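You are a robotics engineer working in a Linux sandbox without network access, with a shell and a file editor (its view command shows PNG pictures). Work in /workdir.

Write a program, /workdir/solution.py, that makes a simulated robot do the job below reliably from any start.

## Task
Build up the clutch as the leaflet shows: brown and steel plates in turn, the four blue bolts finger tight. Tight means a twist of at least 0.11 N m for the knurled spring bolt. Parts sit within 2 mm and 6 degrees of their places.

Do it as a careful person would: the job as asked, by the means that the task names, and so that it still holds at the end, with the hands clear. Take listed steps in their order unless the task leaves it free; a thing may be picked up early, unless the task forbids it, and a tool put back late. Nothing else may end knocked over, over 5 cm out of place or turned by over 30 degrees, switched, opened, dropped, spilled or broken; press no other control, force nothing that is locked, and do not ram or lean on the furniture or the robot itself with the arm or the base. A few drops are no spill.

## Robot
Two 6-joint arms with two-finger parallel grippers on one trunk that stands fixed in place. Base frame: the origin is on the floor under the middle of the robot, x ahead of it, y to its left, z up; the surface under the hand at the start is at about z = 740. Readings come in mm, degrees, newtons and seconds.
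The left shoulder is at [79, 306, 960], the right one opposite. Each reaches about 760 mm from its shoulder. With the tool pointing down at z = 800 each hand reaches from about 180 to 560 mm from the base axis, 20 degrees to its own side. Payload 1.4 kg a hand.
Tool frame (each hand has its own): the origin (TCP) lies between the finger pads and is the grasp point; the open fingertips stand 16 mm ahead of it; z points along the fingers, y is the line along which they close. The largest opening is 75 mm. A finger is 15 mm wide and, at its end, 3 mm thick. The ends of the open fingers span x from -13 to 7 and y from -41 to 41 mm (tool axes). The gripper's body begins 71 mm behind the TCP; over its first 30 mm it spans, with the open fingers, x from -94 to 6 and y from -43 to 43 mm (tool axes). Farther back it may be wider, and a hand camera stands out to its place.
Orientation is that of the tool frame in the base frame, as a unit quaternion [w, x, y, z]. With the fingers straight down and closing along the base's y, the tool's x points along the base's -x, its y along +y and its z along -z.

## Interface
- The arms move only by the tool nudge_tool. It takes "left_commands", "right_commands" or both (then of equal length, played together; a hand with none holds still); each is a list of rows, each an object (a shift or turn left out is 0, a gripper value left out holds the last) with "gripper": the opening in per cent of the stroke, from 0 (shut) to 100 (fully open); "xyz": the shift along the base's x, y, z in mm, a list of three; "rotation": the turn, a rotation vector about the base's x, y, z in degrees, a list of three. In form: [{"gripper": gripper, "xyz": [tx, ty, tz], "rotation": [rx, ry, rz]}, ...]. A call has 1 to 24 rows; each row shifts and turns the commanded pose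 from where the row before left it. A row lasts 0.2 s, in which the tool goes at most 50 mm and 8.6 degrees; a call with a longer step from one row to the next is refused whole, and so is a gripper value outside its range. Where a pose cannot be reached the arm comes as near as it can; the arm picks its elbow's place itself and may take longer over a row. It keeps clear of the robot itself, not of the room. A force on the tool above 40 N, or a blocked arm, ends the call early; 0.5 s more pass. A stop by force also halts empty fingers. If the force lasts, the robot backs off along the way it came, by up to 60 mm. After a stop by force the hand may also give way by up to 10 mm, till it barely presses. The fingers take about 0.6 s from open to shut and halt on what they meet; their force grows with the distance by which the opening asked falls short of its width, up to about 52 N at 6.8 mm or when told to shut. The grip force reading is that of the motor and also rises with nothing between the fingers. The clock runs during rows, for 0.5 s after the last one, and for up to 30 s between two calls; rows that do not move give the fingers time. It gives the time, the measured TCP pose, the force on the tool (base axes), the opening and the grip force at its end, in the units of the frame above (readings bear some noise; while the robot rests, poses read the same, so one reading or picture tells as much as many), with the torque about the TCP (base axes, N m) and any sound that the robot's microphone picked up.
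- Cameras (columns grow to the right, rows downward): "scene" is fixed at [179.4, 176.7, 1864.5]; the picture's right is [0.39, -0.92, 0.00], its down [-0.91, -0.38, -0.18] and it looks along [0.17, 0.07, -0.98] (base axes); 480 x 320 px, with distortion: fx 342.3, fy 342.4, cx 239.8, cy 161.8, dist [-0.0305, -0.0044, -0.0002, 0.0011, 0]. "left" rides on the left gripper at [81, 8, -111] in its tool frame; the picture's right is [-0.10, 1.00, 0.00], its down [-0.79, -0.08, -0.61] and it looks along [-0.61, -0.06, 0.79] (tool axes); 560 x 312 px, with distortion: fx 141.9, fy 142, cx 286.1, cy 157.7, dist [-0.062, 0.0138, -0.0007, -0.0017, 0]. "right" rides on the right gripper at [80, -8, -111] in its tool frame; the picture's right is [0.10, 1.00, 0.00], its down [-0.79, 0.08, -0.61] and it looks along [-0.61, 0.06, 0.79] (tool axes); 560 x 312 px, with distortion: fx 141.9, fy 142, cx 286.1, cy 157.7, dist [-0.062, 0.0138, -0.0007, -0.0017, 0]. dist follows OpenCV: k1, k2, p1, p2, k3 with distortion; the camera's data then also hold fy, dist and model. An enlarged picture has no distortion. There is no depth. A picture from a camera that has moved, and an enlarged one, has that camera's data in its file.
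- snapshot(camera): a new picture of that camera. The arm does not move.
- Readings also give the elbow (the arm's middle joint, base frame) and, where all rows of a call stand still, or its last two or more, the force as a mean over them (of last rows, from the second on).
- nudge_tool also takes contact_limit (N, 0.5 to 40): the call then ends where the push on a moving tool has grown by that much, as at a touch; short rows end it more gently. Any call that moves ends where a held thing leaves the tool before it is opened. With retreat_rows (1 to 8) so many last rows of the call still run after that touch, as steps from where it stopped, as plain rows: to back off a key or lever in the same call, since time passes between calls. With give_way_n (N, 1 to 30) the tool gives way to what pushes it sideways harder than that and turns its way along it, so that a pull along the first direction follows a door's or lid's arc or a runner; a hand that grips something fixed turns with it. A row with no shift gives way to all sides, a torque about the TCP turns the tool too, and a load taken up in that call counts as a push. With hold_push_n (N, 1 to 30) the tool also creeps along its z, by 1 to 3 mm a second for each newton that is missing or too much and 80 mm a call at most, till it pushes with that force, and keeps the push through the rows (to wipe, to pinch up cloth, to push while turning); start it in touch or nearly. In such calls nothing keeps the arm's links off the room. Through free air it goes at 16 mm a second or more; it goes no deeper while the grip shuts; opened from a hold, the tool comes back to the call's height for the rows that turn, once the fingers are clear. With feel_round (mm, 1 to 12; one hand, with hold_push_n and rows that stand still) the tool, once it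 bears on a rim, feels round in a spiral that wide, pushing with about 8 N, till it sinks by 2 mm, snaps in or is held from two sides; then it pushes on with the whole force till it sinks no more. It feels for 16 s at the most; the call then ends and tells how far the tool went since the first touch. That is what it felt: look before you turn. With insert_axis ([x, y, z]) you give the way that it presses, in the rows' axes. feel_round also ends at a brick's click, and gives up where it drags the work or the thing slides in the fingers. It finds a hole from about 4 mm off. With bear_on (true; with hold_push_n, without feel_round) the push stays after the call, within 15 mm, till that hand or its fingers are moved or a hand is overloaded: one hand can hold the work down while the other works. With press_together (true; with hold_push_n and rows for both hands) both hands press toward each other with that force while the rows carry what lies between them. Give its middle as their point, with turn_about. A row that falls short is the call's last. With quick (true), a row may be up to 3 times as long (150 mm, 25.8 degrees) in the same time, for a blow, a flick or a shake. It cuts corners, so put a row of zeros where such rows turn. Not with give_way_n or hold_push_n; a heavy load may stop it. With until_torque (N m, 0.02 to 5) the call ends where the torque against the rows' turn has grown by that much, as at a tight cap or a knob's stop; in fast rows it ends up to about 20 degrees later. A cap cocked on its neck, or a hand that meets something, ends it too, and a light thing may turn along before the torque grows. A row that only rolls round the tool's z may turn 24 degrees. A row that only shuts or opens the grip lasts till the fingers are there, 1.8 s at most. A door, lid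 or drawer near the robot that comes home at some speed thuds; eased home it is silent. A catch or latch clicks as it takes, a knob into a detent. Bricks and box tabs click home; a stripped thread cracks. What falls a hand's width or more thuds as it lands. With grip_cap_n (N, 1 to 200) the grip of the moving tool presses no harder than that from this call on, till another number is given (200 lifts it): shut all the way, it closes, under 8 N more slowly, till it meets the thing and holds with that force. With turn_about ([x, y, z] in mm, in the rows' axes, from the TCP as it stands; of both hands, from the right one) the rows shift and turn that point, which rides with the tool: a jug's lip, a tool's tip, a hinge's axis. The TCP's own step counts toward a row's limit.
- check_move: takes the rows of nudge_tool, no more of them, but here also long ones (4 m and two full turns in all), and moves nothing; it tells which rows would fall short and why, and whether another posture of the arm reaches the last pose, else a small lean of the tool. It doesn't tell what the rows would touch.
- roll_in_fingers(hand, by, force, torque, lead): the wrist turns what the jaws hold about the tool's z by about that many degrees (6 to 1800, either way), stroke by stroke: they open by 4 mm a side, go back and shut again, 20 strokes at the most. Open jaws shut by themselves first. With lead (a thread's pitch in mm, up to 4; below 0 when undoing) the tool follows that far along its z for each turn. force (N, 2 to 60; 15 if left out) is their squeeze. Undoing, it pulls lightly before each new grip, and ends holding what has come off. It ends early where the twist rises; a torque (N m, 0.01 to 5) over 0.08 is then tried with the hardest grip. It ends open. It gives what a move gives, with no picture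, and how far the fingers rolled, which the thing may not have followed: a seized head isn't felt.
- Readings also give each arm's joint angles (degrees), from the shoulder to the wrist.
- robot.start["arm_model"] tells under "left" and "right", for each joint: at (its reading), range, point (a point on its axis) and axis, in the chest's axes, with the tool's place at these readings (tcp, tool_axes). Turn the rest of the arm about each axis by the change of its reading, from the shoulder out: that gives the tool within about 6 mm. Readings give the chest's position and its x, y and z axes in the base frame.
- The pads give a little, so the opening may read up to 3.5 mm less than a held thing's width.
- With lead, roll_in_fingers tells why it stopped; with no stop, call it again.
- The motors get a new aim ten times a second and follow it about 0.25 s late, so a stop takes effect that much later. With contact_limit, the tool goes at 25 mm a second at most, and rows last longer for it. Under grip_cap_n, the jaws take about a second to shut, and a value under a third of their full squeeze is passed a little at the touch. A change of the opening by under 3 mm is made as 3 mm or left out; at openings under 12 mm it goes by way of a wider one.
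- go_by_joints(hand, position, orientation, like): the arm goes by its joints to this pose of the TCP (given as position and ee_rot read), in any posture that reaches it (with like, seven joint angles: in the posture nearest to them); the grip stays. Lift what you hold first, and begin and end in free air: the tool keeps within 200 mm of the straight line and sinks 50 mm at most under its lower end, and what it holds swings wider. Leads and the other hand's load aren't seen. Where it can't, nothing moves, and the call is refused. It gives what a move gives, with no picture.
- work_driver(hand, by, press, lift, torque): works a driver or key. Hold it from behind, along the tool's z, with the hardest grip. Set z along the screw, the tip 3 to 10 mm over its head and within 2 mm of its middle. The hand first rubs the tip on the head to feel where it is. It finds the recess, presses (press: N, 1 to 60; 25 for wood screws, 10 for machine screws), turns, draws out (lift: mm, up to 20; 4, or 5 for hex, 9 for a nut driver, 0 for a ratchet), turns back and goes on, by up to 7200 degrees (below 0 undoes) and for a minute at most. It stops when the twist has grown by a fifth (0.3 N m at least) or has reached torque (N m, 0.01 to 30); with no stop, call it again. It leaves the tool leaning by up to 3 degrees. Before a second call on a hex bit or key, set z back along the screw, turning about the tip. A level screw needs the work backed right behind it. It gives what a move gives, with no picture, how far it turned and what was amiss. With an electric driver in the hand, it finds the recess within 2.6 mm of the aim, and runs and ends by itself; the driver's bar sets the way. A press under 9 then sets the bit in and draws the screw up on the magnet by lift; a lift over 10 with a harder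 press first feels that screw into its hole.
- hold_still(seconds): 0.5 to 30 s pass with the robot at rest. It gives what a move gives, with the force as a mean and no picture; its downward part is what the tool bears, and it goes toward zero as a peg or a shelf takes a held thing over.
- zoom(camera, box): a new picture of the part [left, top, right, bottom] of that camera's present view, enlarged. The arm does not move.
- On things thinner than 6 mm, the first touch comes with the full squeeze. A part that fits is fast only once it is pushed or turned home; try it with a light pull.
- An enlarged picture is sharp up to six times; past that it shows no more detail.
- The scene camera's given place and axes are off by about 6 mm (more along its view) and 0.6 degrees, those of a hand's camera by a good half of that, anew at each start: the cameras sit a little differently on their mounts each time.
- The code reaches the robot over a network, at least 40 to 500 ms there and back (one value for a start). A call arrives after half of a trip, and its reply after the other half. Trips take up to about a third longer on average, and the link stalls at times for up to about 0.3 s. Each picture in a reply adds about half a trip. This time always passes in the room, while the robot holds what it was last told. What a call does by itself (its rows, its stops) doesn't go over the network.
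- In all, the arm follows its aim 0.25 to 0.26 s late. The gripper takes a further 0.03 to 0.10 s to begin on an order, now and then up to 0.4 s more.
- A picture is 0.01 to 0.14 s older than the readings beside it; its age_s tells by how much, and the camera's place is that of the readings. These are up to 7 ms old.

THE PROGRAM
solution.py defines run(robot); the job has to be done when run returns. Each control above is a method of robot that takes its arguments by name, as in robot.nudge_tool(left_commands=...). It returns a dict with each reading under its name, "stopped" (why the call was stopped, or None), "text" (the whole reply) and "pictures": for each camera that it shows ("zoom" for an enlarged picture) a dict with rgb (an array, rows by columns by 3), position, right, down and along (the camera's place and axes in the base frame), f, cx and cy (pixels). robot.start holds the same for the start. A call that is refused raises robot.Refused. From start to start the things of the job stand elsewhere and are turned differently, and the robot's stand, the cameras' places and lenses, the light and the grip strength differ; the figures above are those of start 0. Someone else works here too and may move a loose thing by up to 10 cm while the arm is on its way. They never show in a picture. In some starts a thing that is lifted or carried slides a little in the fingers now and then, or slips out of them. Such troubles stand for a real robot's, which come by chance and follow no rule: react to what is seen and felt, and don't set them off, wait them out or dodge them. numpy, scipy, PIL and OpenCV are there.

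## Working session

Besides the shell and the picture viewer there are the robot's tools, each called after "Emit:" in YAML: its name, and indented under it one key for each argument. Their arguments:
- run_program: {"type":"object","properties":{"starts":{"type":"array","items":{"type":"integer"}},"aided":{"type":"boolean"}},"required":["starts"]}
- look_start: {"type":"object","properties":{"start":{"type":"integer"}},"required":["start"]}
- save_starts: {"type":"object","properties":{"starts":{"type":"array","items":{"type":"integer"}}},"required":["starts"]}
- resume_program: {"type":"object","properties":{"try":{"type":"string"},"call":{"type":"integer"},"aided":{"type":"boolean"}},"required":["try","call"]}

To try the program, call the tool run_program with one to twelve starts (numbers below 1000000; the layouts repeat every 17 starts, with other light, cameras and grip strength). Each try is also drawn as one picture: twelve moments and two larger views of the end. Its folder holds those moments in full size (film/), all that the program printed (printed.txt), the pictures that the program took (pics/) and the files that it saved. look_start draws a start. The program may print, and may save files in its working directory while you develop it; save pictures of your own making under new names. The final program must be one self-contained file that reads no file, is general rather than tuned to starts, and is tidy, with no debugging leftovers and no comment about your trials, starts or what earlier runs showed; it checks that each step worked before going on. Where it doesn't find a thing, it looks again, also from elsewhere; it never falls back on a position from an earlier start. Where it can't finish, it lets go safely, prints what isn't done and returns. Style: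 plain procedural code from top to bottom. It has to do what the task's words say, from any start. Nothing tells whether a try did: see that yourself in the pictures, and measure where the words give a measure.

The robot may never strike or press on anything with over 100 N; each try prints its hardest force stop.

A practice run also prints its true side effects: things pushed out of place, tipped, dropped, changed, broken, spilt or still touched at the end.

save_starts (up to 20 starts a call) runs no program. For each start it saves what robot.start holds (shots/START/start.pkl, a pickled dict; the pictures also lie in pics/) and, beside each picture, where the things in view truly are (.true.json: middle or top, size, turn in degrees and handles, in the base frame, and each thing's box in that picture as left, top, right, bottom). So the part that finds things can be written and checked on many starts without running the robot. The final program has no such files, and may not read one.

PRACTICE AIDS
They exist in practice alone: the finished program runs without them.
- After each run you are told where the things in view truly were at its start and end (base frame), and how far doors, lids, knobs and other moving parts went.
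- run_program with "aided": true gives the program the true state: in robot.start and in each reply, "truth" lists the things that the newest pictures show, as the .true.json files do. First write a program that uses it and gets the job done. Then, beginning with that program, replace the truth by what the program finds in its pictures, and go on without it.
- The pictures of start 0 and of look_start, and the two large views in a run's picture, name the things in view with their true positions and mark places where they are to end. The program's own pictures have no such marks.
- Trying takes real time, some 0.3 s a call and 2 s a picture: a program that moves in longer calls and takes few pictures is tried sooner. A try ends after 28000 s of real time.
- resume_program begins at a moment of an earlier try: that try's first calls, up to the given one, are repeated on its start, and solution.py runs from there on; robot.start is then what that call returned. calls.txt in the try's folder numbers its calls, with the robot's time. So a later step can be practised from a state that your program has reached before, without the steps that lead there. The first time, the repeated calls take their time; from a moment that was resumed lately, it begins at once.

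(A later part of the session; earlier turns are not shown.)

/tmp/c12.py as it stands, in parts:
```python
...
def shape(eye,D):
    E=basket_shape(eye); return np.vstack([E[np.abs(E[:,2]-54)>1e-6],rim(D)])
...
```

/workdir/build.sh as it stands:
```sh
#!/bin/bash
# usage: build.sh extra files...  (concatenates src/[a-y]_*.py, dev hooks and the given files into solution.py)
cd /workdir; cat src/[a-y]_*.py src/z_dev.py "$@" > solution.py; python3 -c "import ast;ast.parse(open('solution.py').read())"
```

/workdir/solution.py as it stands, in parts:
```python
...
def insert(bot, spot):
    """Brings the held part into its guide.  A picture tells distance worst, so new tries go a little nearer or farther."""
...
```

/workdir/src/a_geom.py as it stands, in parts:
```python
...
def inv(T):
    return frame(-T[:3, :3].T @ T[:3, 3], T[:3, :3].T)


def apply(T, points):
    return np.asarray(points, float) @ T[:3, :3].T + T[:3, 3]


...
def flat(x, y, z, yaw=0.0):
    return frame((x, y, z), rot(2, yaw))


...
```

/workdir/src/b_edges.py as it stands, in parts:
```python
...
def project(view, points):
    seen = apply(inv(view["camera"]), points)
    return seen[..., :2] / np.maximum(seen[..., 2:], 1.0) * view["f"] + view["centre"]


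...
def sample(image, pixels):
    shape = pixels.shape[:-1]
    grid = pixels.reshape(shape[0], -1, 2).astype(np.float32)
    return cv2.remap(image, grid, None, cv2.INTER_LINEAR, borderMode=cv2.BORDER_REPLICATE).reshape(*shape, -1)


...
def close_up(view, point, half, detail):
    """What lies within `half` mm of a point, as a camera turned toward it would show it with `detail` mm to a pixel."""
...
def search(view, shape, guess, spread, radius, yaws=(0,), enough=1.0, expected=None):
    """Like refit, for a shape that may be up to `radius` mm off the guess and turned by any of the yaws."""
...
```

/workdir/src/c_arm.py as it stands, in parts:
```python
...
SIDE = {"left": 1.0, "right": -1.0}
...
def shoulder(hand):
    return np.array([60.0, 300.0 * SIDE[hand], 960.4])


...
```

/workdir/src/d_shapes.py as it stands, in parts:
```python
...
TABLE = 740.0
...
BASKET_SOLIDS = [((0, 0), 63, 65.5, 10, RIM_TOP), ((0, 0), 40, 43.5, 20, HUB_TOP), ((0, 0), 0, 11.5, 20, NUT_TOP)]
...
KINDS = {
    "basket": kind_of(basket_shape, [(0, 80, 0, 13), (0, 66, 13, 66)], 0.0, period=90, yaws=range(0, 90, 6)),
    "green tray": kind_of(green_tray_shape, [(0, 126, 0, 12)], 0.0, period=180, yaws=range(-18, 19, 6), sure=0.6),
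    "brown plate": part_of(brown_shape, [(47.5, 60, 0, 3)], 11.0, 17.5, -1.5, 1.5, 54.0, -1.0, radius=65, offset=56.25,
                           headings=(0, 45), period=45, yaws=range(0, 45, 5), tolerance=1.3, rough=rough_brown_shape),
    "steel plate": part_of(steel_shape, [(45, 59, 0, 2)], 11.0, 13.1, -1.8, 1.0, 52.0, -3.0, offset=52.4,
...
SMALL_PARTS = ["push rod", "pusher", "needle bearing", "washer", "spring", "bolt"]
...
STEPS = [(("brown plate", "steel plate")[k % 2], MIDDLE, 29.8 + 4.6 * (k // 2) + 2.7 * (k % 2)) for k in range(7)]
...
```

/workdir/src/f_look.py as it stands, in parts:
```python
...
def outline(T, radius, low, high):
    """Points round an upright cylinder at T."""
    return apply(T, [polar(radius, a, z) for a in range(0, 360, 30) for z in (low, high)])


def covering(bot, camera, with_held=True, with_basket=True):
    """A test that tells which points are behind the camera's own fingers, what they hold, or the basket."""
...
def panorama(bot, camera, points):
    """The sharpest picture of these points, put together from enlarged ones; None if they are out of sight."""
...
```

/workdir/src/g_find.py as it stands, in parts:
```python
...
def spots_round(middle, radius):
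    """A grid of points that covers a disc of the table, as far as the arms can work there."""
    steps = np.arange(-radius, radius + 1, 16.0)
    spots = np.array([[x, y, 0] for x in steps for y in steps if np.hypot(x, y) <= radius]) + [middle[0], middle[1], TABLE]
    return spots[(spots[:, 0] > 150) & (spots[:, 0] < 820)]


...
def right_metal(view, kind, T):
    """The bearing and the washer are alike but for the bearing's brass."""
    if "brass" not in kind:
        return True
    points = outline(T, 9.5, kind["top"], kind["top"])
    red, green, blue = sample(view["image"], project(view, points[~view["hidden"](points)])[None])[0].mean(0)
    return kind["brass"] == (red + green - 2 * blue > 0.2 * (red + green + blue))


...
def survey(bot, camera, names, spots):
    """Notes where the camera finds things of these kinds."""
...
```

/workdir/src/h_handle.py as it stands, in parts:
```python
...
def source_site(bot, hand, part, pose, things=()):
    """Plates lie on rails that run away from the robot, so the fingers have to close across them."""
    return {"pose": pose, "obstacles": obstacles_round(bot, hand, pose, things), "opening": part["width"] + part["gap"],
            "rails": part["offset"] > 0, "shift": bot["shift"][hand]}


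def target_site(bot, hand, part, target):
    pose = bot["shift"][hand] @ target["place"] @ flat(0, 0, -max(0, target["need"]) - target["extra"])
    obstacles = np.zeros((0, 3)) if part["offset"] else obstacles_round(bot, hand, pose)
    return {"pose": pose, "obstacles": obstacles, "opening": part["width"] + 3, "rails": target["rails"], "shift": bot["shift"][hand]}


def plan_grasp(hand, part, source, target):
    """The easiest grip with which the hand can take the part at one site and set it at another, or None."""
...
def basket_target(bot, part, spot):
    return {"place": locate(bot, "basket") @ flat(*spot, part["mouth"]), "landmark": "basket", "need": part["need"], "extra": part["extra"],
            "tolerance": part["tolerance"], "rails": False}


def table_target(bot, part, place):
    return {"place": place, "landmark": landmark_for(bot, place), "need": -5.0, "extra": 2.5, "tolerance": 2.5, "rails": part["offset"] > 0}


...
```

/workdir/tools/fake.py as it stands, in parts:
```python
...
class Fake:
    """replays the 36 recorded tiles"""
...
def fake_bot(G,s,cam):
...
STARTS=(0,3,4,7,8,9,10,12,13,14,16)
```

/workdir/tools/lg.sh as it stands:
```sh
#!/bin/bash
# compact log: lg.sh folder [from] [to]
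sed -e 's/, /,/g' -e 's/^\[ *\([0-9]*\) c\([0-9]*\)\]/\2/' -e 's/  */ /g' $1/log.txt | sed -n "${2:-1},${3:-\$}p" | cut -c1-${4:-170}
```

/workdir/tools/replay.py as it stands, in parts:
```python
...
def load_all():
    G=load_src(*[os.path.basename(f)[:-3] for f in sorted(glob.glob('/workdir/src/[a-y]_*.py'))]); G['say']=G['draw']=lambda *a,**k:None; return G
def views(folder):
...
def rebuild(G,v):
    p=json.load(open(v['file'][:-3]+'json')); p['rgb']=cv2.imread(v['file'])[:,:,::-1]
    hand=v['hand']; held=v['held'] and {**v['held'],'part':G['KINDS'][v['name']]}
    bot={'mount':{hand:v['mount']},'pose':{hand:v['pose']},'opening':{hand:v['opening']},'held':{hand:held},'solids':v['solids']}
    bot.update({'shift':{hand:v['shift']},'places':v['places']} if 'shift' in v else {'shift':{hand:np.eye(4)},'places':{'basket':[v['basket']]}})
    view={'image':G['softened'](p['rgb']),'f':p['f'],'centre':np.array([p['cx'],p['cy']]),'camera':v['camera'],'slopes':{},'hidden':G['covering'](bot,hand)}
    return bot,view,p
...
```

```bash
cd /workdir; cat > /tmp/e5.py <<'E'
import sys; sys.path.insert(0,'/workdir/tools')
from fake import *
G=load_all(); globals().update(G)
for s in STARTS[int(sys.argv[1])::2]:
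    bot,W,yaw=fake_bot(G,s,'scene'); bot.update(steps=list(STEPS),rails=None)
    survey(bot,'scene',['basket','green tray'],spots_round((480,0),800))
    bot['robot']=Fake('/workdir/runs/025_start%d'%s,'left'); B=bot['places']['basket'][0]
    view=panorama(bot,'left',spots_round(B[:2,3],300)); view['hidden']=covering(bot,'left',True,False)
    T,share=search(close_up(view,apply(B,[0,0,50]),130,0.5),basket_shape,B,(20,20,20,5,5,5),45,(-5,0,5),0.75); bot['shift']['left']=T@inv(B)
    out=[]
    def rm(view,kind,T):
        if 'brass' in kind:
            p=outline(T,9.5,kind['top'],kind['top']); c=sample(view['image'],project(view,p)[None])[0].mean(0)
            P=(inv(bot['shift']['left'])@T)[:2,3]
            for k in ('needle bearing','washer'):
                if np.linalg.norm(P-W[k][0])<22: out.append((k[:4],c.round().tolist(),round(float((c[0]+c[1]-2*c[2])/c.sum()),2)))
        return True
    G['right_metal']=rm
    survey(bot,'left',['washer'],spots_round(bot['places']['green tray'][0][:2,3]+[0,0],130))
    print(s,out)
E
python3 /tmp/e5.py 0 & python3 /tmp/e5.py 1; wait
```

```text
3 [('need', [237.0, 208.0, 141.0], 0.28), ('wash', [255.0, 243.0, 234.0], 0.04)]
7 [('need', [213.0, 208.0, 161.0], 0.17), ('wash', [225.0, 227.0, 229.0], -0.01)]
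9 [('need', [232.0, 219.0, 155.0], 0.23), ('wash', [243.0, 240.0, 233.0], 0.02)]
12 [('need', [241.0, 212.0, 149.0], 0.26), ('wash', [250.0, 240.0, 242.0], 0.01)]
14 [('need', [228.0, 199.0, 136.0], 0.27), ('wash', [230.0, 227.0, 229.0], -0.0)]
0 []
4 [('need', [231.0, 200.0, 131.0], 0.3), ('wash', [211.0, 210.0, 209.0], 0.01)]
8 [('need', [247.0, 238.0, 186.0], 0.17), ('wash', [255.0, 253.0, 253.0], 0.0)]
10 [('need', [213.0, 195.0, 137.0], 0.25), ('wash', [206.0, 218.0, 233.0], -0.06)]
13 [('need', [210.0, 182.0, 134.0], 0.24), ('wash', [177.0, 175.0, 181.0], -0.02)]
16 [('need', [171.0, 139.0, 88.0], 0.34), ('wash', [148.0, 141.0, 135.0], 0.04)]
```

```bash
cd /workdir; python3 - <<'E'
import re
p='src/g_find.py'; s=open(p).read()
s=s.replace('''    points = outline(T, 9.5, kind["top"], kind["top"])
    red, green, blue = sample(view["image"], project(view, points[~view["hidden"](points)])[None])[0].mean(0)
    return kind["brass"] == (red + green - 2 * blue > 0.2 * (red + green + blue))''','''    points = outline(T, 9.5, kind["top"], kind["top"])
    red, green, blue = sample(view["image"], project(view, points)[None])[0][~view["hidden"](points)].sum(0)
    return kind["brass"] == (red + green - 2 * blue > 0.1 * (red + green + blue))''')
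open(p,'w').write(s)
E
cat > /tmp/e6.py <<'E'
import sys; sys.path.insert(0,'/workdir/tools')
from fake import *
G=load_all(); globals().update(G)
for s in range(int(sys.argv[1]),17,2):
    t=[]
    for f in glob.glob('/workdir/shots/%d/pics/*.true.json'%s):
        u=json.load(open(f)); t=t+(u['things'] if isinstance(u,dict) else u)
    t=list({(x['name'],tuple(x['centre'][:2])):x for x in t}.values())
    c=lambda w:[np.array(x['centre'][:2]) for x in t if w in x['name'] and 'tray' not in x['name']]
    P=c('pusher')[0]; u=(P-c('washer')[0])/2; v=np.array([u[1],-u[0]])/52
    W={'basket':c('basket'),'brown plate':c('brown'),'steel plate':c('steel'),'pressure plate':c('red pres'),'push rod':[P+u],'pusher':[P],'needle bearing':[P-u],'washer':[P-2*u],
       'spring':c('clutch spring'),'bolt':[P+u*(1-k)+44*v for k in range(4)],'green tray':[P-u/2+44*v]}
    yaw=[x for x in t if 'basket' in x['name']][0]['yaw']+90; ty=np.degrees(np.arctan2(v[1],v[0]))
    bot={'places':{k:[flat(*p,TABLE+KINDS[k]['rest'],yaw if k=='basket' else ty) for p in W[k]] for k in W},'shift':dict.fromkeys(SIDE,np.eye(4)),'solids':list(BASKET_SOLIDS),'steps':list(STEPS),'rails':None}
    for k in W: bot['places'][k].sort(key=lambda T:np.linalg.norm(T[:3,3]-shoulder('left')))
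    out=[]; t0=time.time()
    for name,spot,h in STEPS:
        part=KINDS[name]
        if not bot['places'][name]: out.append(name[:3]+':none'); continue
        place=bot['places'][name].pop(0); target=basket_target(bot,part,spot)
        things=[(o,T) for o in SMALL_PARTS for T in bot['places'][o]]
        if name=='steel plate' and bot['rails'] is None: bot['rails']=place[:2,3]
        d=np.linalg.norm(place[:2,3]-shoulder('left')[:2])
        pl=plan_grasp('left',part,source_site(bot,'left',part,place,things),target_site(bot,'left',part,target))
        o='%s%d:%s'%(name[:3],d,pl and '%d/%d'%(pl['cost'],pl['lean']))
        if pl is None or pl['cost']>200:
            on=part['radius']>30
            free=flat(bot['rails'][0]-(0 if part['offset'] else 20),bot['rails'][1],TABLE+(11 if on else 4),0 if part['offset'] else 45) if bot['rails'] is not None else None
            if free is not None:
                p2=plan_grasp('right',part,source_site(bot,'right',part,place,things),target_site(bot,'right',part,table_target(bot,part,free)))
                p3=plan_grasp('left',part,source_site(bot,'left',part,free,things),target_site(bot,'left',part,target))
                o+='[R %s L %s]'%(p2 and '%d/%d'%(p2['cost'],p2['lean']),p3 and '%d/%d'%(p3['cost'],p3['lean']))
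        out.append(o)
        bot['solids']+=[(spot,i,ou,l+h,hi+h) for _,i,ou,l,hi in part['solids']]
    print(s,'%.0fs'%(time.time()-t0),' '.join(out),flush=True)
E
python3 /tmp/e6.py 0 > /tmp/o0 & python3 /tmp/e6.py 1 > /tmp/o1; wait; cat /tmp/o0 /tmp/o1
```

```text
0 7s bro336:36/8 ste364:20/8 bro453:47/8 ste484:30/8 bro463:29/8 ste487:19/12 bro554:70/24 pus222:27/8 pus205:59/8 nee199:140/24 was208:138/12 pre582:85/36 spr288:20/12 spr292:13/12 spr304:18/16 spr:none bol244:23/8 bol248:9/8 bol251:9/8 bol263:14/12
2 5s bro384:58/32 ste580:68/36 bro397:70/32 ste687:None[R 30/28 L 71/36] bro538:54/32 ste707:None[R 13/8 L 71/36] bro547:66/32 pus338:41/36 pus363:43/36 nee393:98/36 was428:102/40 pre797:None[R 42/20 L 56/36] spr420:56/40 spr458:47/36 spr464:34/32 spr:none bol378:44/40 bol401:39/36 bol428:32/32 bol460:46/44
4 4s bro421:75/48 ste568:91/48 bro454:99/48 ste684:None[R 18/8 L 93/48] bro576:71/48 ste687:None[R 43/36 L 93/48] bro599:101/48 pus359:107/48 pus375:123/48 nee397:138/48 was425:170/48 pre807:None[R 64/36 L 65/52] spr448:89/52 spr525:55/44 spr551:69/52 spr631:60/48 bol401:81/52 bol416:44/44 bol436:63/52 bol461:52/48
6 8s bro331:31/8 ste435:36/8 bro424:45/8 ste553:62/24 bro474:28/8 ste556:46/28 bro543:67/20 pus254:20/12 pus259:18/16 nee275:55/16 was299:58/16 pre653:110/52 spr342:38/20 spr346:26/12 spr366:14/12 spr:none bol298:22/20 bol302:13/12 bol316:13/12 bol337:22/20
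8 8s bro327:24/12 ste510:41/16 bro381:40/12 ste616:71/44 bro480:24/12 ste638:132/48 bro518:44/16 pus260:24/16 pus283:17/16 nee312:72/16 was347:73/16 pre726:None[R 22/12 L 37/20] spr343:46/24 spr361:27/16 spr377:12/12 spr:none bol301:23/20 bol321:17/16 bol348:12/12 bol379:27/24
10 7s bro272:27/12 ste470:45/16 bro365:46/12 ste569:57/28 bro417:24/12 ste604:220/40[R 26/8 L 45/16] bro483:37/12 pus228:42/16 pus255:64/16 nee289:139/16 was328:127/16 pre691:None[R 13/8 L 29/16] spr307:44/20 spr357:27/16 spr398:14/12 spr:none bol268:28/20 bol291:18/16 bol322:12/12 bol357:26/24
12 7s bro280:19/16 ste481:50/12 bro331:38/16 ste579:70/32 bro434:17/16 ste615:191/36 bro469:31/16 pus236:36/16 pus265:57/20 nee300:119/16 was340:92/12 pre695:None[R 14/8 L 35/16] spr317:43/16 spr338:32/16 spr368:13/12 spr:none bol276:20/16 bol301:18/16 bol332:13/12 bol368:25/24
14 6s bro338:63/36 ste592:86/36 bro351:62/36 ste686:None[R 21/12 L 89/36] bro491:56/36 ste727:None[R 13/8 L 89/36] bro500:58/36 pus317:42/36 pus350:38/36 nee386:91/36 was426:115/40 pre826:None[R 40/20 L 66/36] spr393:51/36 spr419:59/40 spr455:53/52 spr:none bol354:39/36 bol383:45/40 bol417:46/44 bol455:35/32
16 7s bro445:74/48 ste650:125/48 bro465:76/48 ste757:None[R 44/36 L 130/48] bro599:70/48 ste776:None[R 14/8 L 130/48] bro614:72/48 pus417:102/48 pus443:88/52 nee474:118/48 was508:131/48 pre867:None[R 64/32 L 95/52] spr496:79/52 spr548:85/52 spr575:57/52 spr727:None[R 65/52 L 105/52] bol456:66/52 bol480:54/52 bol509:50/48 bol541:102/52
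1 7s bro295:29/8 ste440:37/12 bro388:43/8 ste546:47/24 bro439:25/8 ste571:82/32 bro506:44/12 pus198:44/8 pus212:66/8 nee237:140/12 was270:130/12 pre627:94/48 spr285:34/16 spr295:19/8 spr307:9/8 spr:none bol241:36/12 bol253:8/8 bol275:8/8 bol304:19/16
3 8s bro277:24/8 ste481:41/8 bro331:42/8 ste579:60/32 bro430:25/8 ste615:104/44 bro466:37/8 pus235:29/12 pus257:32/12 nee287:88/12 was322:90/12 pre695:None[R 18/8 L 24/12] spr318:33/16 spr335:24/12 spr359:10/8 spr:none bol276:18/16 bol295:14/12 bol322:9/8 bol353:21/20
5 7s bro284:40/8 ste401:24/8 bro387:49/8 ste515:32/20 bro424:32/8 ste527:48/16 bro499:43/8 pus206:37/8 pus208:60/8 nee223:97/8 was248:131/8 pre640:87/52 spr294:29/8 spr296:19/8 spr306:9/8 spr:none bol249:9/8 bol251:9/8 bol264:8/8 bol285:13/12
7 7s bro295:32/20 ste510:52/20 bro360:51/20 ste616:79/44 bro447:32/20 ste638:141/48 bro492:43/20 pus278:28/24 pus302:27/24 nee333:74/24 was368:80/20 pre710:None[R 18/8 L 47/24] spr361:53/40 spr380:33/20 spr406:20/16 spr:none bol319:28/24 bol340:25/24 bol368:21/20 bol400:32/28
9 6s bro385:53/28 ste506:55/28 bro470:72/28 ste623:95/44 bro529:48/28 ste626:66/44 bro593:76/36 pus308:29/28 pus321:30/28 nee341:81/32 was368:88/40 pre737:None[R 46/28 L 58/32] spr395:56/32 spr421:41/28 spr511:27/24 spr:none bol351:35/32 bol363:31/28 bol381:26/24 bol405:37/36
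11 5s bro295:25/8 ste449:36/8 bro381:36/8 ste554:59/28 bro442:20/8 ste580:92/32 bro503:38/12 pus207:34/8 pus223:60/8 nee250:130/12 was283:120/8 pre665:152/52 spr293:28/16 spr305:19/8 spr325:13/12 spr:none bol250:21/12 bol264:8/8 bol286:8/8 bol316:17/16
13 6s bro343:40/24 ste592:94/36 bro369:39/24 ste686:None[R 21/12 L 94/36] bro497:37/24 ste727:None[R 15/8 L 94/36] bro516:35/24 pus324:30/28 pus359:28/28 nee397:83/32 was438:83/28 pre806:None[R 25/12 L 68/36] spr397:56/44 spr433:40/28 spr458:23/20 spr:none bol360:30/28 bol391:30/28 bol427:25/20 bol465:34/32
15 4s bro378:55/28 ste542:61/32 bro427:78/28 ste655:98/48 bro531:55/28 ste664:161/48 bro566:71/28 pus309:35/32 pus326:35/32 nee349:88/32 was379:101/40 pre773:None[R 51/28 L 49/36] spr394:52/40 spr408:36/28 spr427:28/28 spr:none bol351:39/36 bol366:33/32 bol388:30/28 bol415:43/40
```

```bash
cd /workdir; ./build.sh
```

```text
(no output)
```

Emit:
run_program:
  starts: [0,5,16,6]
  aided: true

```text
start 0: the program ran to its end; ended at 740 s after 670 calls; force stops 0; side effects: none; picture: runs/026_start0/film.png
truly, at the start (base frame, mm): clutch basket on its stand middle [499.0, 291.0, 773.0], turned -92.0 degrees; brown friction plate middle [469.0, 674.0, 752.0], turned -68.0 degrees; steel drive plate middle [477.0, 47.0, 752.0], turned -90.0 degrees; brown friction plate middle [468.0, 520.0, 752.0], turned -68.0 degrees; steel drive plate middle [323.0, 47.0, 752.0], turned -90.0 degrees; brown friction plate middle [315.0, 675.0, 752.0], turned -68.0 degrees; steel drive plate middle [323.0, -107.0, 752.0], turned -90.0 degrees; brown friction plate middle [314.0, 521.0, 752.0], turned -68.0 degrees; clutch push rod middle [271.0, 372.0, 762.0], turned -97.0 degrees; clutch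 pusher middle [264.0, 321.0, 754.0], turned -97.0 degrees; needle thrust bearing middle [258.0, 269.0, 752.0], turned -97.0 degrees; thrust washer middle [251.0, 217.0, 752.0], turned -97.0 degrees; red pressure plate middle [477.0, -107.0, 761.0], turned -90.0 degrees; clutch spring middle [358.0, 361.0, 759.0], turned -97.0 degrees; clutch spring middle [352.0, 310.0, 759.0], turned -97.0 degrees; clutch spring middle [345.0, 258.0, 759.0], turned -97.0 degrees
truly, at the end (base frame, mm): clutch basket on its stand middle [499.0, 291.0, 773.0], turned -92.0 degrees; brown friction plate middle [499.0, 291.0, 781.0], turned -92.0 degrees; brown friction plate middle [499.0, 291.0, 776.0], turned -92.0 degrees; brown friction plate middle [499.0, 291.0, 785.0], turned -92.0 degrees; steel drive plate middle [499.0, 291.0, 783.0], turned -62.0 degrees; brown friction plate middle [499.0, 292.0, 771.0], turned -92.0 degrees; clutch pusher middle [264.0, 321.0, 754.0], turned -97.0 degrees; needle thrust bearing middle [258.0, 269.0, 752.0], turned -97.0 degrees; thrust washer middle [251.0, 217.0, 752.0], turned -97.0 degrees; red pressure plate middle [477.0, -107.0, 761.0], turned -90.0 degrees; clutch spring middle [358.0, 361.0, 759.0], turned -97.0 degrees; clutch spring middle [352.0, 310.0, 759.0], turned -97.0 degrees; clutch spring middle [345.0, 258.0, 759.0], turned -97.0 degrees; knurled spring bolt middle [315.0, 367.0, 757.0], turned -97.0 degrees; knurled spring bolt middle [308.0, 315.0, 757.0], turned -97.0 degrees; knurled spring bolt middle [302.0, 263.0, 757.0], turned -97.0 degrees
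no push rod is to be seen
no push rod is to be seen
no push rod is to be seen
no push rod is to be seen
no push rod is to be seen

start 5: the program ran to its end; ended at 345 s after 293 calls; force stops 0; side effects: none; picture: runs/026_start5/film.png
truly, at the start (base frame, mm): clutch basket on its stand middle [491.0, 241.0, 773.0], turned -81.0 degrees; brown friction plate middle [458.0, 602.0, 752.0], turned -67.0 degrees; steel drive plate middle [477.0, -3.0, 752.0], turned -90.0 degrees; brown friction plate middle [458.0, 448.0, 752.0], turned -67.0 degrees; steel drive plate middle [323.0, -3.0, 752.0], turned -90.0 degrees; brown friction plate middle [304.0, 601.0, 752.0], turned -67.0 degrees; steel drive plate middle [323.0, -157.0, 752.0], turned -90.0 degrees; brown friction plate middle [304.0, 447.0, 752.0], turned -67.0 degrees; clutch push rod middle [267.0, 296.0, 762.0], turned -96.0 degrees; clutch pusher middle [261.0, 244.0, 754.0], turned -96.0 degrees; needle thrust bearing middle [256.0, 192.0, 752.0], turned -96.0 degrees; thrust washer middle [251.0, 141.0, 752.0], turned -96.0 degrees; red pressure plate middle [516.0, -150.0, 761.0], turned 105.0 degrees; clutch spring middle [354.0, 287.0, 759.0], turned -96.0 degrees; clutch spring middle [349.0, 235.0, 759.0], turned -96.0 degrees; clutch spring middle [344.0, 184.0, 759.0], turned -96.0 degrees
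truly, at the end (base frame, mm): clutch basket on its stand middle [491.0, 241.0, 773.0], turned -81.0 degrees; brown friction plate middle [491.0, 240.0, 792.0], turned -81.0 degrees; steel drive plate middle [491.0, 239.0, 790.0], turned -82.0 degrees; brown friction plate middle [491.0, 241.0, 776.0], turned -81.0 degrees; brown friction plate middle [304.0, 601.0, 752.0], turned -67.0 degrees; steel drive plate middle [323.0, -157.0, 752.0], turned -90.0 degrees; brown friction plate middle [491.0, 241.0, 771.0], turned -126.0 degrees; clutch pusher middle [261.0, 244.0, 754.0], turned -96.0 degrees; needle thrust bearing middle [256.0, 192.0, 752.0], turned -96.0 degrees; thrust washer middle [251.0, 141.0, 752.0], turned -96.0 degrees; red pressure plate middle [516.0, -150.0, 761.0], turned 105.0 degrees; clutch spring middle [354.0, 287.0, 759.0], turned -96.0 degrees; clutch spring middle [349.0, 235.0, 759.0], turned -96.0 degrees; clutch spring middle [344.0, 184.0, 759.0], turned -96.0 degrees; knurled spring bolt middle [310.0, 291.0, 757.0], turned -96.0 degrees; knurled spring bolt middle [305.0, 240.0, 757.0], turned -96.0 degrees
the steel plate is no longer where it stood
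the steel plate is no longer where it stood
the steel plate is no longer where it stood
the steel plate is no longer where it stood
the steel plate is no longer where it stood

start 16: the program ran to its end; ended at 880 s after 668 calls; force stops 0; side effects: none; picture: runs/026_start16/film.png
truly, at the start (base frame, mm): clutch basket on its stand middle [639.0, 27.0, 773.0], turned -86.0 degrees; brown friction plate middle [662.0, 422.0, 752.0], turned -68.0 degrees; steel drive plate middle [627.0, -203.0, 752.0], turned -90.0 degrees; brown friction plate middle [659.0, 268.0, 752.0], turned -68.0 degrees; steel drive plate middle [473.0, -203.0, 752.0], turned -90.0 degrees; brown friction plate middle [508.0, 425.0, 752.0], turned -68.0 degrees; steel drive plate middle [473.0, -357.0, 752.0], turned -90.0 degrees; brown friction plate middle [505.0, 271.0, 752.0], turned -68.0 degrees; clutch pusher middle [423.0, 45.0, 754.0], turned -92.0 degrees; needle thrust bearing middle [421.0, -7.0, 752.0], turned -92.0 degrees; thrust washer middle [420.0, -59.0, 752.0], turned -92.0 degrees; red pressure plate middle [627.0, -357.0, 761.0], turned -90.0 degrees; clutch spring middle [512.0, 94.0, 759.0], turned -92.0 degrees; clutch spring middle [675.0, -88.0, 755.0], turned -126.0 degrees; clutch spring middle [521.0, 2.0, 759.0], turned 32.0 degrees; clutch spring middle [508.0, -62.0, 759.0], turned -92.0 degrees
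truly, at the end (base frame, mm): clutch basket on its stand middle [639.0, 27.0, 773.0], turned -86.0 degrees; brown friction plate middle [639.0, 27.0, 781.0], turned -131.0 degrees; steel drive plate middle [639.0, 28.0, 783.0], turned -85.0 degrees; brown friction plate middle [639.0, 28.0, 785.0], turned -86.0 degrees; steel drive plate middle [639.0, 28.0, 774.0], turned -86.0 degrees; brown friction plate middle [639.0, 27.0, 776.0], turned -131.0 degrees; steel drive plate middle [639.0, 28.0, 778.0], turned -56.0 degrees; brown friction plate middle [639.0, 27.0, 771.0], turned -86.0 degrees; red pressure plate middle [640.0, 27.0, 792.0], turned 4.0 degrees; clutch spring middle [657.0, 47.0, 792.0], turned -87.0 degrees; clutch spring middle [675.0, -88.0, 755.0], turned -126.0 degrees; clutch spring middle [521.0, 2.0, 759.0], turned 32.0 degrees; clutch spring middle [508.0, -62.0, 759.0], turned -92.0 degrees; knurled spring bolt middle [469.0, 95.0, 757.0], turned -92.0 degrees; knurled spring bolt middle [467.0, 43.0, 757.0], turned -92.0 degrees; knurled spring bolt middle [465.0, -9.0, 757.0], turned -92.0 degrees
the steel plate is no longer where it stood
the basket is lost from sight
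the spring is lost from sight
the spring is lost from sight
the spring is lost from sight
the spring is lost from sight
the spring is lost from sight

start 6: the program ran to its end; ended at 518 s after 356 calls; force stops 0; side effects: none; picture: runs/026_start6/film.png
truly, at the start (base frame, mm): clutch basket on its stand middle [536.0, 234.0, 773.0], turned -83.0 degrees; brown friction plate middle [520.0, 589.0, 752.0], turned -69.0 degrees; steel drive plate middle [527.0, -3.0, 752.0], turned -90.0 degrees; brown friction plate middle [515.0, 435.0, 752.0], turned -69.0 degrees; steel drive plate middle [373.0, -3.0, 752.0], turned -90.0 degrees; brown friction plate middle [366.0, 594.0, 752.0], turned -69.0 degrees; steel drive plate middle [373.0, -157.0, 752.0], turned -90.0 degrees; brown friction plate middle [361.0, 440.0, 752.0], turned -69.0 degrees; clutch push rod middle [314.0, 298.0, 762.0], turned -90.0 degrees; clutch pusher middle [314.0, 246.0, 754.0], turned -90.0 degrees; needle thrust bearing middle [314.0, 194.0, 752.0], turned -90.0 degrees; thrust washer middle [314.0, 142.0, 752.0], turned -90.0 degrees; red pressure plate middle [527.0, -157.0, 761.0], turned -90.0 degrees; clutch spring middle [402.0, 298.0, 759.0], turned -90.0 degrees; clutch spring middle [402.0, 246.0, 759.0], turned -90.0 degrees; clutch spring middle [416.0, 213.0, 759.0], turned -100.0 degrees
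truly, at the end (base frame, mm): clutch basket on its stand middle [536.0, 234.0, 773.0], turned -83.0 degrees; brown friction plate middle [535.0, 234.0, 781.0], turned -83.0 degrees; brown friction plate middle [536.0, 234.0, 785.0], turned -83.0 degrees; steel drive plate middle [536.0, 234.0, 783.0], turned -84.0 degrees; brown friction plate middle [536.0, 234.0, 771.0], turned -83.0 degrees; clutch pusher middle [535.0, 234.0, 787.0], turned -81.0 degrees; needle thrust bearing middle [314.0, 194.0, 752.0], turned -90.0 degrees; thrust washer middle [314.0, 142.0, 752.0], turned -90.0 degrees; red pressure plate middle [527.0, -157.0, 761.0], turned -90.0 degrees; clutch spring middle [403.0, 298.0, 759.0], turned -90.0 degrees; clutch spring middle [402.0, 246.0, 759.0], turned -90.0 degrees; clutch spring middle [416.0, 213.0, 759.0], turned -101.0 degrees; clutch spring middle [406.0, 157.0, 759.0], turned 135.0 degrees; knurled spring bolt middle [359.0, 298.0, 757.0], turned -90.0 degrees; knurled spring bolt middle [358.0, 246.0, 757.0], turned -90.0 degrees; knurled spring bolt middle [358.0, 194.0, 757.0], turned -90.0 degrees
the needle bearing is no longer where it stood
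the needle bearing is no longer where it stood
the needle bearing is no longer where it stood
the needle bearing is no longer where it stood
the needle bearing is no longer where it stood
```

```bash
cd /workdir; tools/lg.sh runs/026_start0 | grep -v -e 'steer' -e ' basket 0' -e ' held ' -e ' part ' -e lower | head -120
```

```text
1 mount left 0.77 [4.22,-3.51,-3.19,0.11,-0.02,-0.07]
2 mount right 0.57 [-0.43,0.38,-1.31,0.05,-0.03,0.03]
31 find scene basket 1 [0.91,0.2]
31 find scene green tray 1 [0.98,0.36,0.2,0.32,0.19]
31 find scene brown plate 4 [0.19,0.99,1.0,1.0,1.0,0.16,0.15,0.23]
31 find scene steel plate 3 [1.0,1.0,1.0,0.49,0.29,0.21,0.22]
31 find scene pressure plate 1 [0.96,0.25,0.21,0.23,0.44]
31 noted basket [509.3,294.96,744.51] -1.94 0.82
31 noted green tray [315.23,292.67,742.21] -7.07 2.13
31 noted brown plate [323.46,524.02,757.32] 22.14 0.12
31 noted brown plate [478.93,677.28,756.91] 22.06 0.49
31 noted brown plate [477.97,523.83,755.07] 22.09 0.43
31 noted brown plate [324.95,678.57,755.66] 22.01 0.62
31 noted steel plate [331.92,-102.92,755.12] -0.08 0.62
31 noted steel plate [332.03,50.84,755.18] -0.06 0.77
31 noted steel plate [485.89,50.52,756.34] -0.11 0.72
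31 noted pressure plate [485.96,-103.5,749.1] -0.16 0.42
31 plan left brown plate 8 22.14 16.96
33 find left brown plate 1 [0.95]
33 found brown plate [-17.63,-8.42,-2.43,-0.78,4.08,1.12] 1 False
33 plan left brown plate 8 23.29 15.99
41 grip 17.0 52.1 [1.05,0.42,0.35,0.16,0.13,-0.38]
43 bring left brown plate 0 2.98 [6.97,49.38,72.48,50.35,89.27,4.5]
55 SEAT brown plate 0.96 [-0.11,0.31,0.03,0.04,-0.23,-0.44]
56 TRUE brown plate [499.0,291.0] -92.0 [(0.0,1.0,[770.0,773.0],0)]
56 DONE 1 brown plate real 110 cpu 17
56 plan left steel plate 8 -13.83 24.52
58 find left steel plate 1 [1.0,0.19,0.17,0.16]
58 found steel plate [2.87,13.42,-14.87,1.78,-0.44,0.11] 1 False
58 plan left steel plate 8 -13.85 25.59
64 grip 11.5 52.3 [0.47,-0.27,0.98,-0.24,0.26,-0.12]
66 bring left steel plate 30 6.2 [-6.07,47.22,77.58,51.37,92.03,8.33]
78 SEAT steel plate 0.82 [-0.12,0.62,-0.23,-0.43,-0.28,-0.1]
79 TRUE steel plate [499.0,291.0] -92.0 [(0.0,1.0,[773.0,775.0],0)]
79 DONE 2 steel plate real 165 cpu 19
79 plan left brown plate 12 23.26 18.25
81 find left brown plate 1 [0.91]
81 found brown plate [3.85,-6.67,-2.87,-1.01,0.33,-0.06] 1 False
81 plan left brown plate 12 23.27 17.56
86 grip 17.0 52.2 [1.46,-0.3,0.97,0.09,0.02,-0.01]
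88 bring left brown plate 0 3.52 [7.84,46.28,78.27,47.3,89.71,6.46]
100 SEAT brown plate 0.98 [0.38,0.21,0.1,0.02,-0.11,-0.11]
101 TRUE brown plate [499.0,291.0] -92.0 [(0.0,1.0,[775.0,778.0],0),(0.0,1.0,[770.0,773.0],0)]
101 DONE 3 brown plate real 208 cpu 20
101 plan left steel plate 16 -13.88 29.59
103 find left steel plate 1 [1.0,0.19,0.18]
103 found steel plate [1.96,6.28,-3.72,0.92,-0.1,0.04] 1 False
103 plan left steel plate 16 -13.91 30.04
108 grip 11.5 51.9 [0.3,-1.32,0.5,0.14,0.08,-0.1]
110 bring left steel plate 30 7.1 [-5.71,39.8,90.65,37.74,92.95,8.32]
122 SEAT steel plate 0.83 [0.13,0.71,-0.05,-0.28,-0.18,-0.13]
123 TRUE steel plate [499.0,291.0] -92.0 [(0.0,1.0,[778.0,779.0],0),(0.0,1.0,[773.0,775.0],0)]
123 DONE 4 steel plate real 254 cpu 22
123 plan left brown plate 28 23.23 46.7
125 find left brown plate 1 [0.9]
125 found brown plate [8.71,-13.02,-2.41,-2.21,-0.11,-0.28] 1 False
125 plan left brown plate 28 23.1 47.64
131 grip 16.6 52.4 [0.19,0.06,-0.08,0.21,0.21,-0.18]
133 bring left brown plate 0 6.72 [8.71,33.49,102.9,19.24,92.52,8.4]
145 SEAT brown plate 0.98 [0.36,0.21,-0.01,0.1,-0.02,0.44]
146 TRUE brown plate [499.0,291.0] -92.0 [(0.0,0.0,[779.0,782.0],0),(0.0,0.0,[775.0,778.0],0),(0.0,1.0,[770.0,773.0],0)]
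146 DONE 5 brown plate real 307 cpu 23
146 plan left steel plate 8 -14.04 32.56
148 find left steel plate 1 [1.0]
148 found steel plate [4.45,15.67,-7.07,2.62,-1.0,0.26] 1 False
148 plan left steel plate 8 -13.96 34.62
156 grip 11.5 52.2 [0.2,-0.58,-0.07,-0.14,0.36,0.24]
158 bring left steel plate 30 5.76 [-6.08,47.87,77.87,50.16,91.87,7.78]
170 SEAT steel plate 0.89 [-0.16,0.06,0.05,-0.09,0.06,0.07]
171 TRUE steel plate [499.0,291.0] -92.0 [(0.0,1.0,[778.0,779.0],0),(0.0,1.0,[773.0,775.0],0),(0.0,0.0,[782.0,784.0],0)]
171 DONE 6 steel plate real 364 cpu 24
171 plan left brown plate 8 23.18 25.52
173 find left brown plate 1 [0.9]
173 found brown plate [9.05,-14.29,-9.94,-2.57,-0.11,0.08] 1 False
173 plan left brown plate 8 23.43 27.06
181 grip 17.0 52.1 [-0.97,-0.14,-1.09,-0.15,-0.16,0.02]
183 bring left brown plate 0 10.05 [7.58,51.59,68.57,56.04,89.63,7.96]
195 SEAT brown plate 1.0 [0.63,0.06,-0.1,-0.01,0.05,0.09]
196 TRUE brown plate [499.0,291.0] -92.0 [(0.0,0.0,[779.0,782.0],0),(0.0,0.0,[775.0,778.0],0),(0.0,0.0,[784.0,787.0],0),(0.0,1.0,[770.0,773.0],0)]
196 DONE 7 brown plate real 418 cpu 26
198 green tray 1.0 [-5.72,-1.22,-9.14,-0.29,0.2,-0.29]
212 find left push rod 0 [0.61,0.38,0.45,0.37,0.29]
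212 find left pusher 1 [0.59,0.77,0.74,0.27]
212 find left needle bearing 1 [1.0,0.0,0.0,0.0]
212 find left washer 1 [0.0,1.0,0.83,0.4]
212 find left spring 4 [0.69,0.74,0.7,0.78,0.26,0.29,0.36,0.36]
212 find left bolt 4 [1.0,0.9,0.95,0.96,0.36,0.24,0.29]
212 noted pusher [274.93,323.99,747.99] -0.0 0.42
212 noted needle bearing [268.59,273.21,754.36] 0.0 0.49
212 noted washer [262.29,222.22,754.09] 0.0 0.22
212 noted spring [348.16,211.98,747.02] -120.24 1.04
212 noted spring [354.78,262.54,745.23] -60.57 1.64
212 noted spring [367.44,364.87,745.33] -60.14 1.6
212 noted spring [360.77,313.66,745.27] -120.14 1.92
212 noted bolt [311.48,267.92,762.33] 0.4 1.04
212 noted bolt [318.03,318.88,762.47] -0.0 0.57
212 noted bolt [305.2,217.08,761.99] 0.39 0.59
212 noted bolt [324.16,369.67,761.99] -5.04 0.98
214 green tray 0.89 [7.49,-9.56,-6.05,-1.06,-9.7,0.18]
232 find left push rod 0 [0.41,0.55,0.51]
232 find left pusher 1 [0.76,0.54,0.41,0.36]
232 find left needle bearing 1 [0.9,0.0,0.0,0.43]
232 find left washer 0 [0.0,0.8,0.42,0.0]
232 find left spring 1 [0.57,0.55,0.89,0.63,0.16,0.17,0.29,0.23]
232 find left bolt 4 [0.8,0.88,0.87,0.73,0.4,0.24]
232 noted pusher [277.11,323.43,758.87] -1.86 2.72
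232 noted needle bearing [271.11,272.17,766.38] -0.0 3.49
232 noted spring [350.34,209.15,744.53] -60.45 7.94
232 noted bolt [321.37,320.38,775.13] 11.04 2.21
232 noted bolt [315.54,267.87,769.46] 11.62 1.47
232 noted bolt [330.01,369.23,763.29] -0.0 0.44
232 noted bolt [309.22,214.4,765.87] 0.54 1.17
234 green tray 1.0 [-8.39,19.44,5.92,2.63,7.34,-0.17]
252 find left push rod 0 [0.4,0.37,0.43,0.35,0.28]
252 find left pusher 0 [0.27,0.32,0.47,0.17]
252 find left needle bearing 0 [0.0,0.0,0.0,0.0]
252 find left washer 0 [0.57,0.46,0.45,0.38,0.33]
252 find left spring 2 [0.59,0.62,0.75,0.84,0.22,0.24,0.21,0.25]
252 find left bolt 2 [0.87,1.0,0.5,0.39,0.41,0.29,0.0,0.23]
252 noted spring [368.27,363.53,746.13] -120.21 2.18
```

```bash
cd /workdir; cat >> tools/replay.py <<'E'
def tiles_at(G,V,last):
    """panorama made of the consecutive tiles that end at call `last`, with a bot"""
    vs=[v for v in V if v['call']<=last]; out=[vs.pop()]
    P=lambda v:json.load(open(v['file'][:-3]+'json'))
    while vs and vs[-1]['call']==out[-1]['call']-1 and not vs[-1]['log']: out.append(vs.pop())
    T=[]
    for v in out[::-1]:
        bot,view,p=rebuild(G,v); T.append({**view,'image':p['rgb']})
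    size=np.array(T[0]['image'].shape[1::-1],float); f=np.median([t['f'] for t in T])
    corners=np.array([(c-t['centre'])*f/t['f'] for t in T for c in (0,size)]); centre,(w,h)=-corners.min(0),np.ptp(corners,axis=0).astype(int)
    image=np.full((h,w,3),90,np.uint8)
    for t in T:
        s=f/t['f']; cv2.warpAffine(np.ascontiguousarray(t['image'],np.uint8),np.c_[s*np.eye(2),centre-s*t['centre']],(w,h),image,cv2.INTER_LINEAR,cv2.BORDER_TRANSPARENT)
    bot['steps']=G['STEPS'][v['step']:]
    return bot,{**T[0],'image':image,'f':f,'centre':centre}
E
cat > /tmp/r1.py <<'E'
import sys; sys.path.insert(0,'/workdir/tools')
from replay import *
G=load_all(); globals().update(G)
V=views(sys.argv[1]); bot,view=tiles_at(G,V,int(sys.argv[2]))
im=view['image'][::-1,::-1,::-1]; print(im.shape); cv2.imwrite('/tmp/a.png',cv2.resize(im,None,fx=1400/im.shape[1],fy=1400/im.shape[1],interpolation=cv2.INTER_AREA))
E
python3 /tmp/r1.py runs/026_start0 212; tools/lg.sh runs/026_start0 | grep  -e 'find left push rod' -e 'find right push rod' -e 'green tray'
```

```text
(1202, 2182, 3)
31 find scene green tray 1 [0.98,0.36,0.2,0.32,0.19]
31 noted green tray [315.23,292.67,742.21] -7.07 2.13
198 green tray 1.0 [-5.72,-1.22,-9.14,-0.29,0.2,-0.29]
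212 find left push rod 0 [0.61,0.38,0.45,0.37,0.29]
214 green tray 0.89 [7.49,-9.56,-6.05,-1.06,-9.7,0.18]
232 find left push rod 0 [0.41,0.55,0.51]
234 green tray 1.0 [-8.39,19.44,5.92,2.63,7.34,-0.17]
252 find left push rod 0 [0.4,0.37,0.43,0.35,0.28]
257 green tray 0.93 [-16.49,-11.18,4.8,-0.44,1.09,2.05]
272 find right push rod 0 [0.63,0.51,0.55,0.48,0.43]
276 green tray 1.0 [3.75,-12.17,1.34,-1.07,-0.08,-0.08]
291 find left push rod 0 [0.0,0.0]
293 green tray 1.0 [-2.13,2.97,0.62,-0.57,2.44,0.08]
307 find left push rod 0 [0.63,0.38,0.37,0.32,0.3]
309 green tray 0.92 [7.54,-10.13,-5.73,-1.07,-9.74,0.06]
327 find left push rod 0 [0.46,0.55,0.49]
329 green tray 0.93 [-6.4,18.34,-6.34,4.59,4.46,0.16]
346 find left push rod 0 [0.47,0.43,0.32,0.35,0.41]
351 green tray 0.95 [0.11,0.15,-0.25,-0.16,-0.01,0.05]
366 find right push rod 0 [0.62,0.49,0.46,0.56,0.46]
370 green tray 0.95 [2.34,-8.2,-0.41,-0.3,0.09,-0.27]
386 find left push rod 0 [0.0,0.0,0.0]
388 green tray 1.0 [-3.26,0.41,14.54,-3.05,5.12,-0.37]
402 find left push rod 0 [0.61,0.44,0.36,0.42,0.42]
404 green tray 0.9 [7.48,-9.76,-5.94,-0.96,-9.97,0.21]
422 find left push rod 0 [0.37,0.63,0.29]
424 green tray 1.0 [-8.06,19.44,5.85,2.37,7.48,-0.21]
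442 find left push rod 0 [0.39,0.47,0.37,0.28,0.0]
447 green tray 0.94 [0.39,0.08,-0.19,-0.07,0.09,-0.06]
461 find right push rod 0 [0.65,0.55,0.53,0.42,0.41]
465 green tray 1.0 [3.2,-12.01,1.39,-1.05,-0.08,-0.05]
480 find left push rod 0 [0.0,0.23,0.0]
482 green tray 1.0 [-1.65,3.19,0.82,-0.31,2.55,0.07]
496 find left push rod 0 [0.61,0.4,0.39,0.44,0.35]
498 green tray 0.9 [7.27,-10.8,-6.03,-1.35,-9.9,-0.02]
516 find left push rod 0 [0.45,0.59,0.49]
518 green tray 0.96 [-6.2,18.53,-6.31,4.23,5.3,0.19]
535 find left push rod 0 [0.45,0.41,0.38,0.46,0.26]
540 green tray 0.94 [-1.49,0.33,-0.75,0.04,0.15,0.13]
554 find right push rod 0 [0.66,0.55,0.39,0.53,0.41]
558 green tray 1.0 [0.65,-10.47,10.05,-1.55,-1.5,-0.34]
575 find left push rod 0 [0.49,0.27]
577 green tray 1.0 [-1.88,3.45,4.05,-1.42,6.09,-0.05]
591 find left push rod 0 [0.61,0.37,0.35,0.37,0.29]
593 green tray 0.91 [7.56,-10.45,-5.75,-1.32,-9.44,-0.04]
610 find left push rod 0 [0.46,0.61,0.32]
612 green tray 1.0 [-8.05,19.47,6.51,2.68,7.16,-0.08]
630 find left push rod 0 [0.41,0.42,0.31,0.0,0.44]
635 green tray 0.93 [0.82,-0.35,0.92,0.02,-0.1,-0.12]
650 find right push rod 0 [0.63,0.52,0.44,0.47,0.5]
654 green tray 1.0 [2.82,-11.82,1.49,-1.06,-0.16,-0.09]
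669 find left push rod 0 [0.0,0.0,0.0]
```

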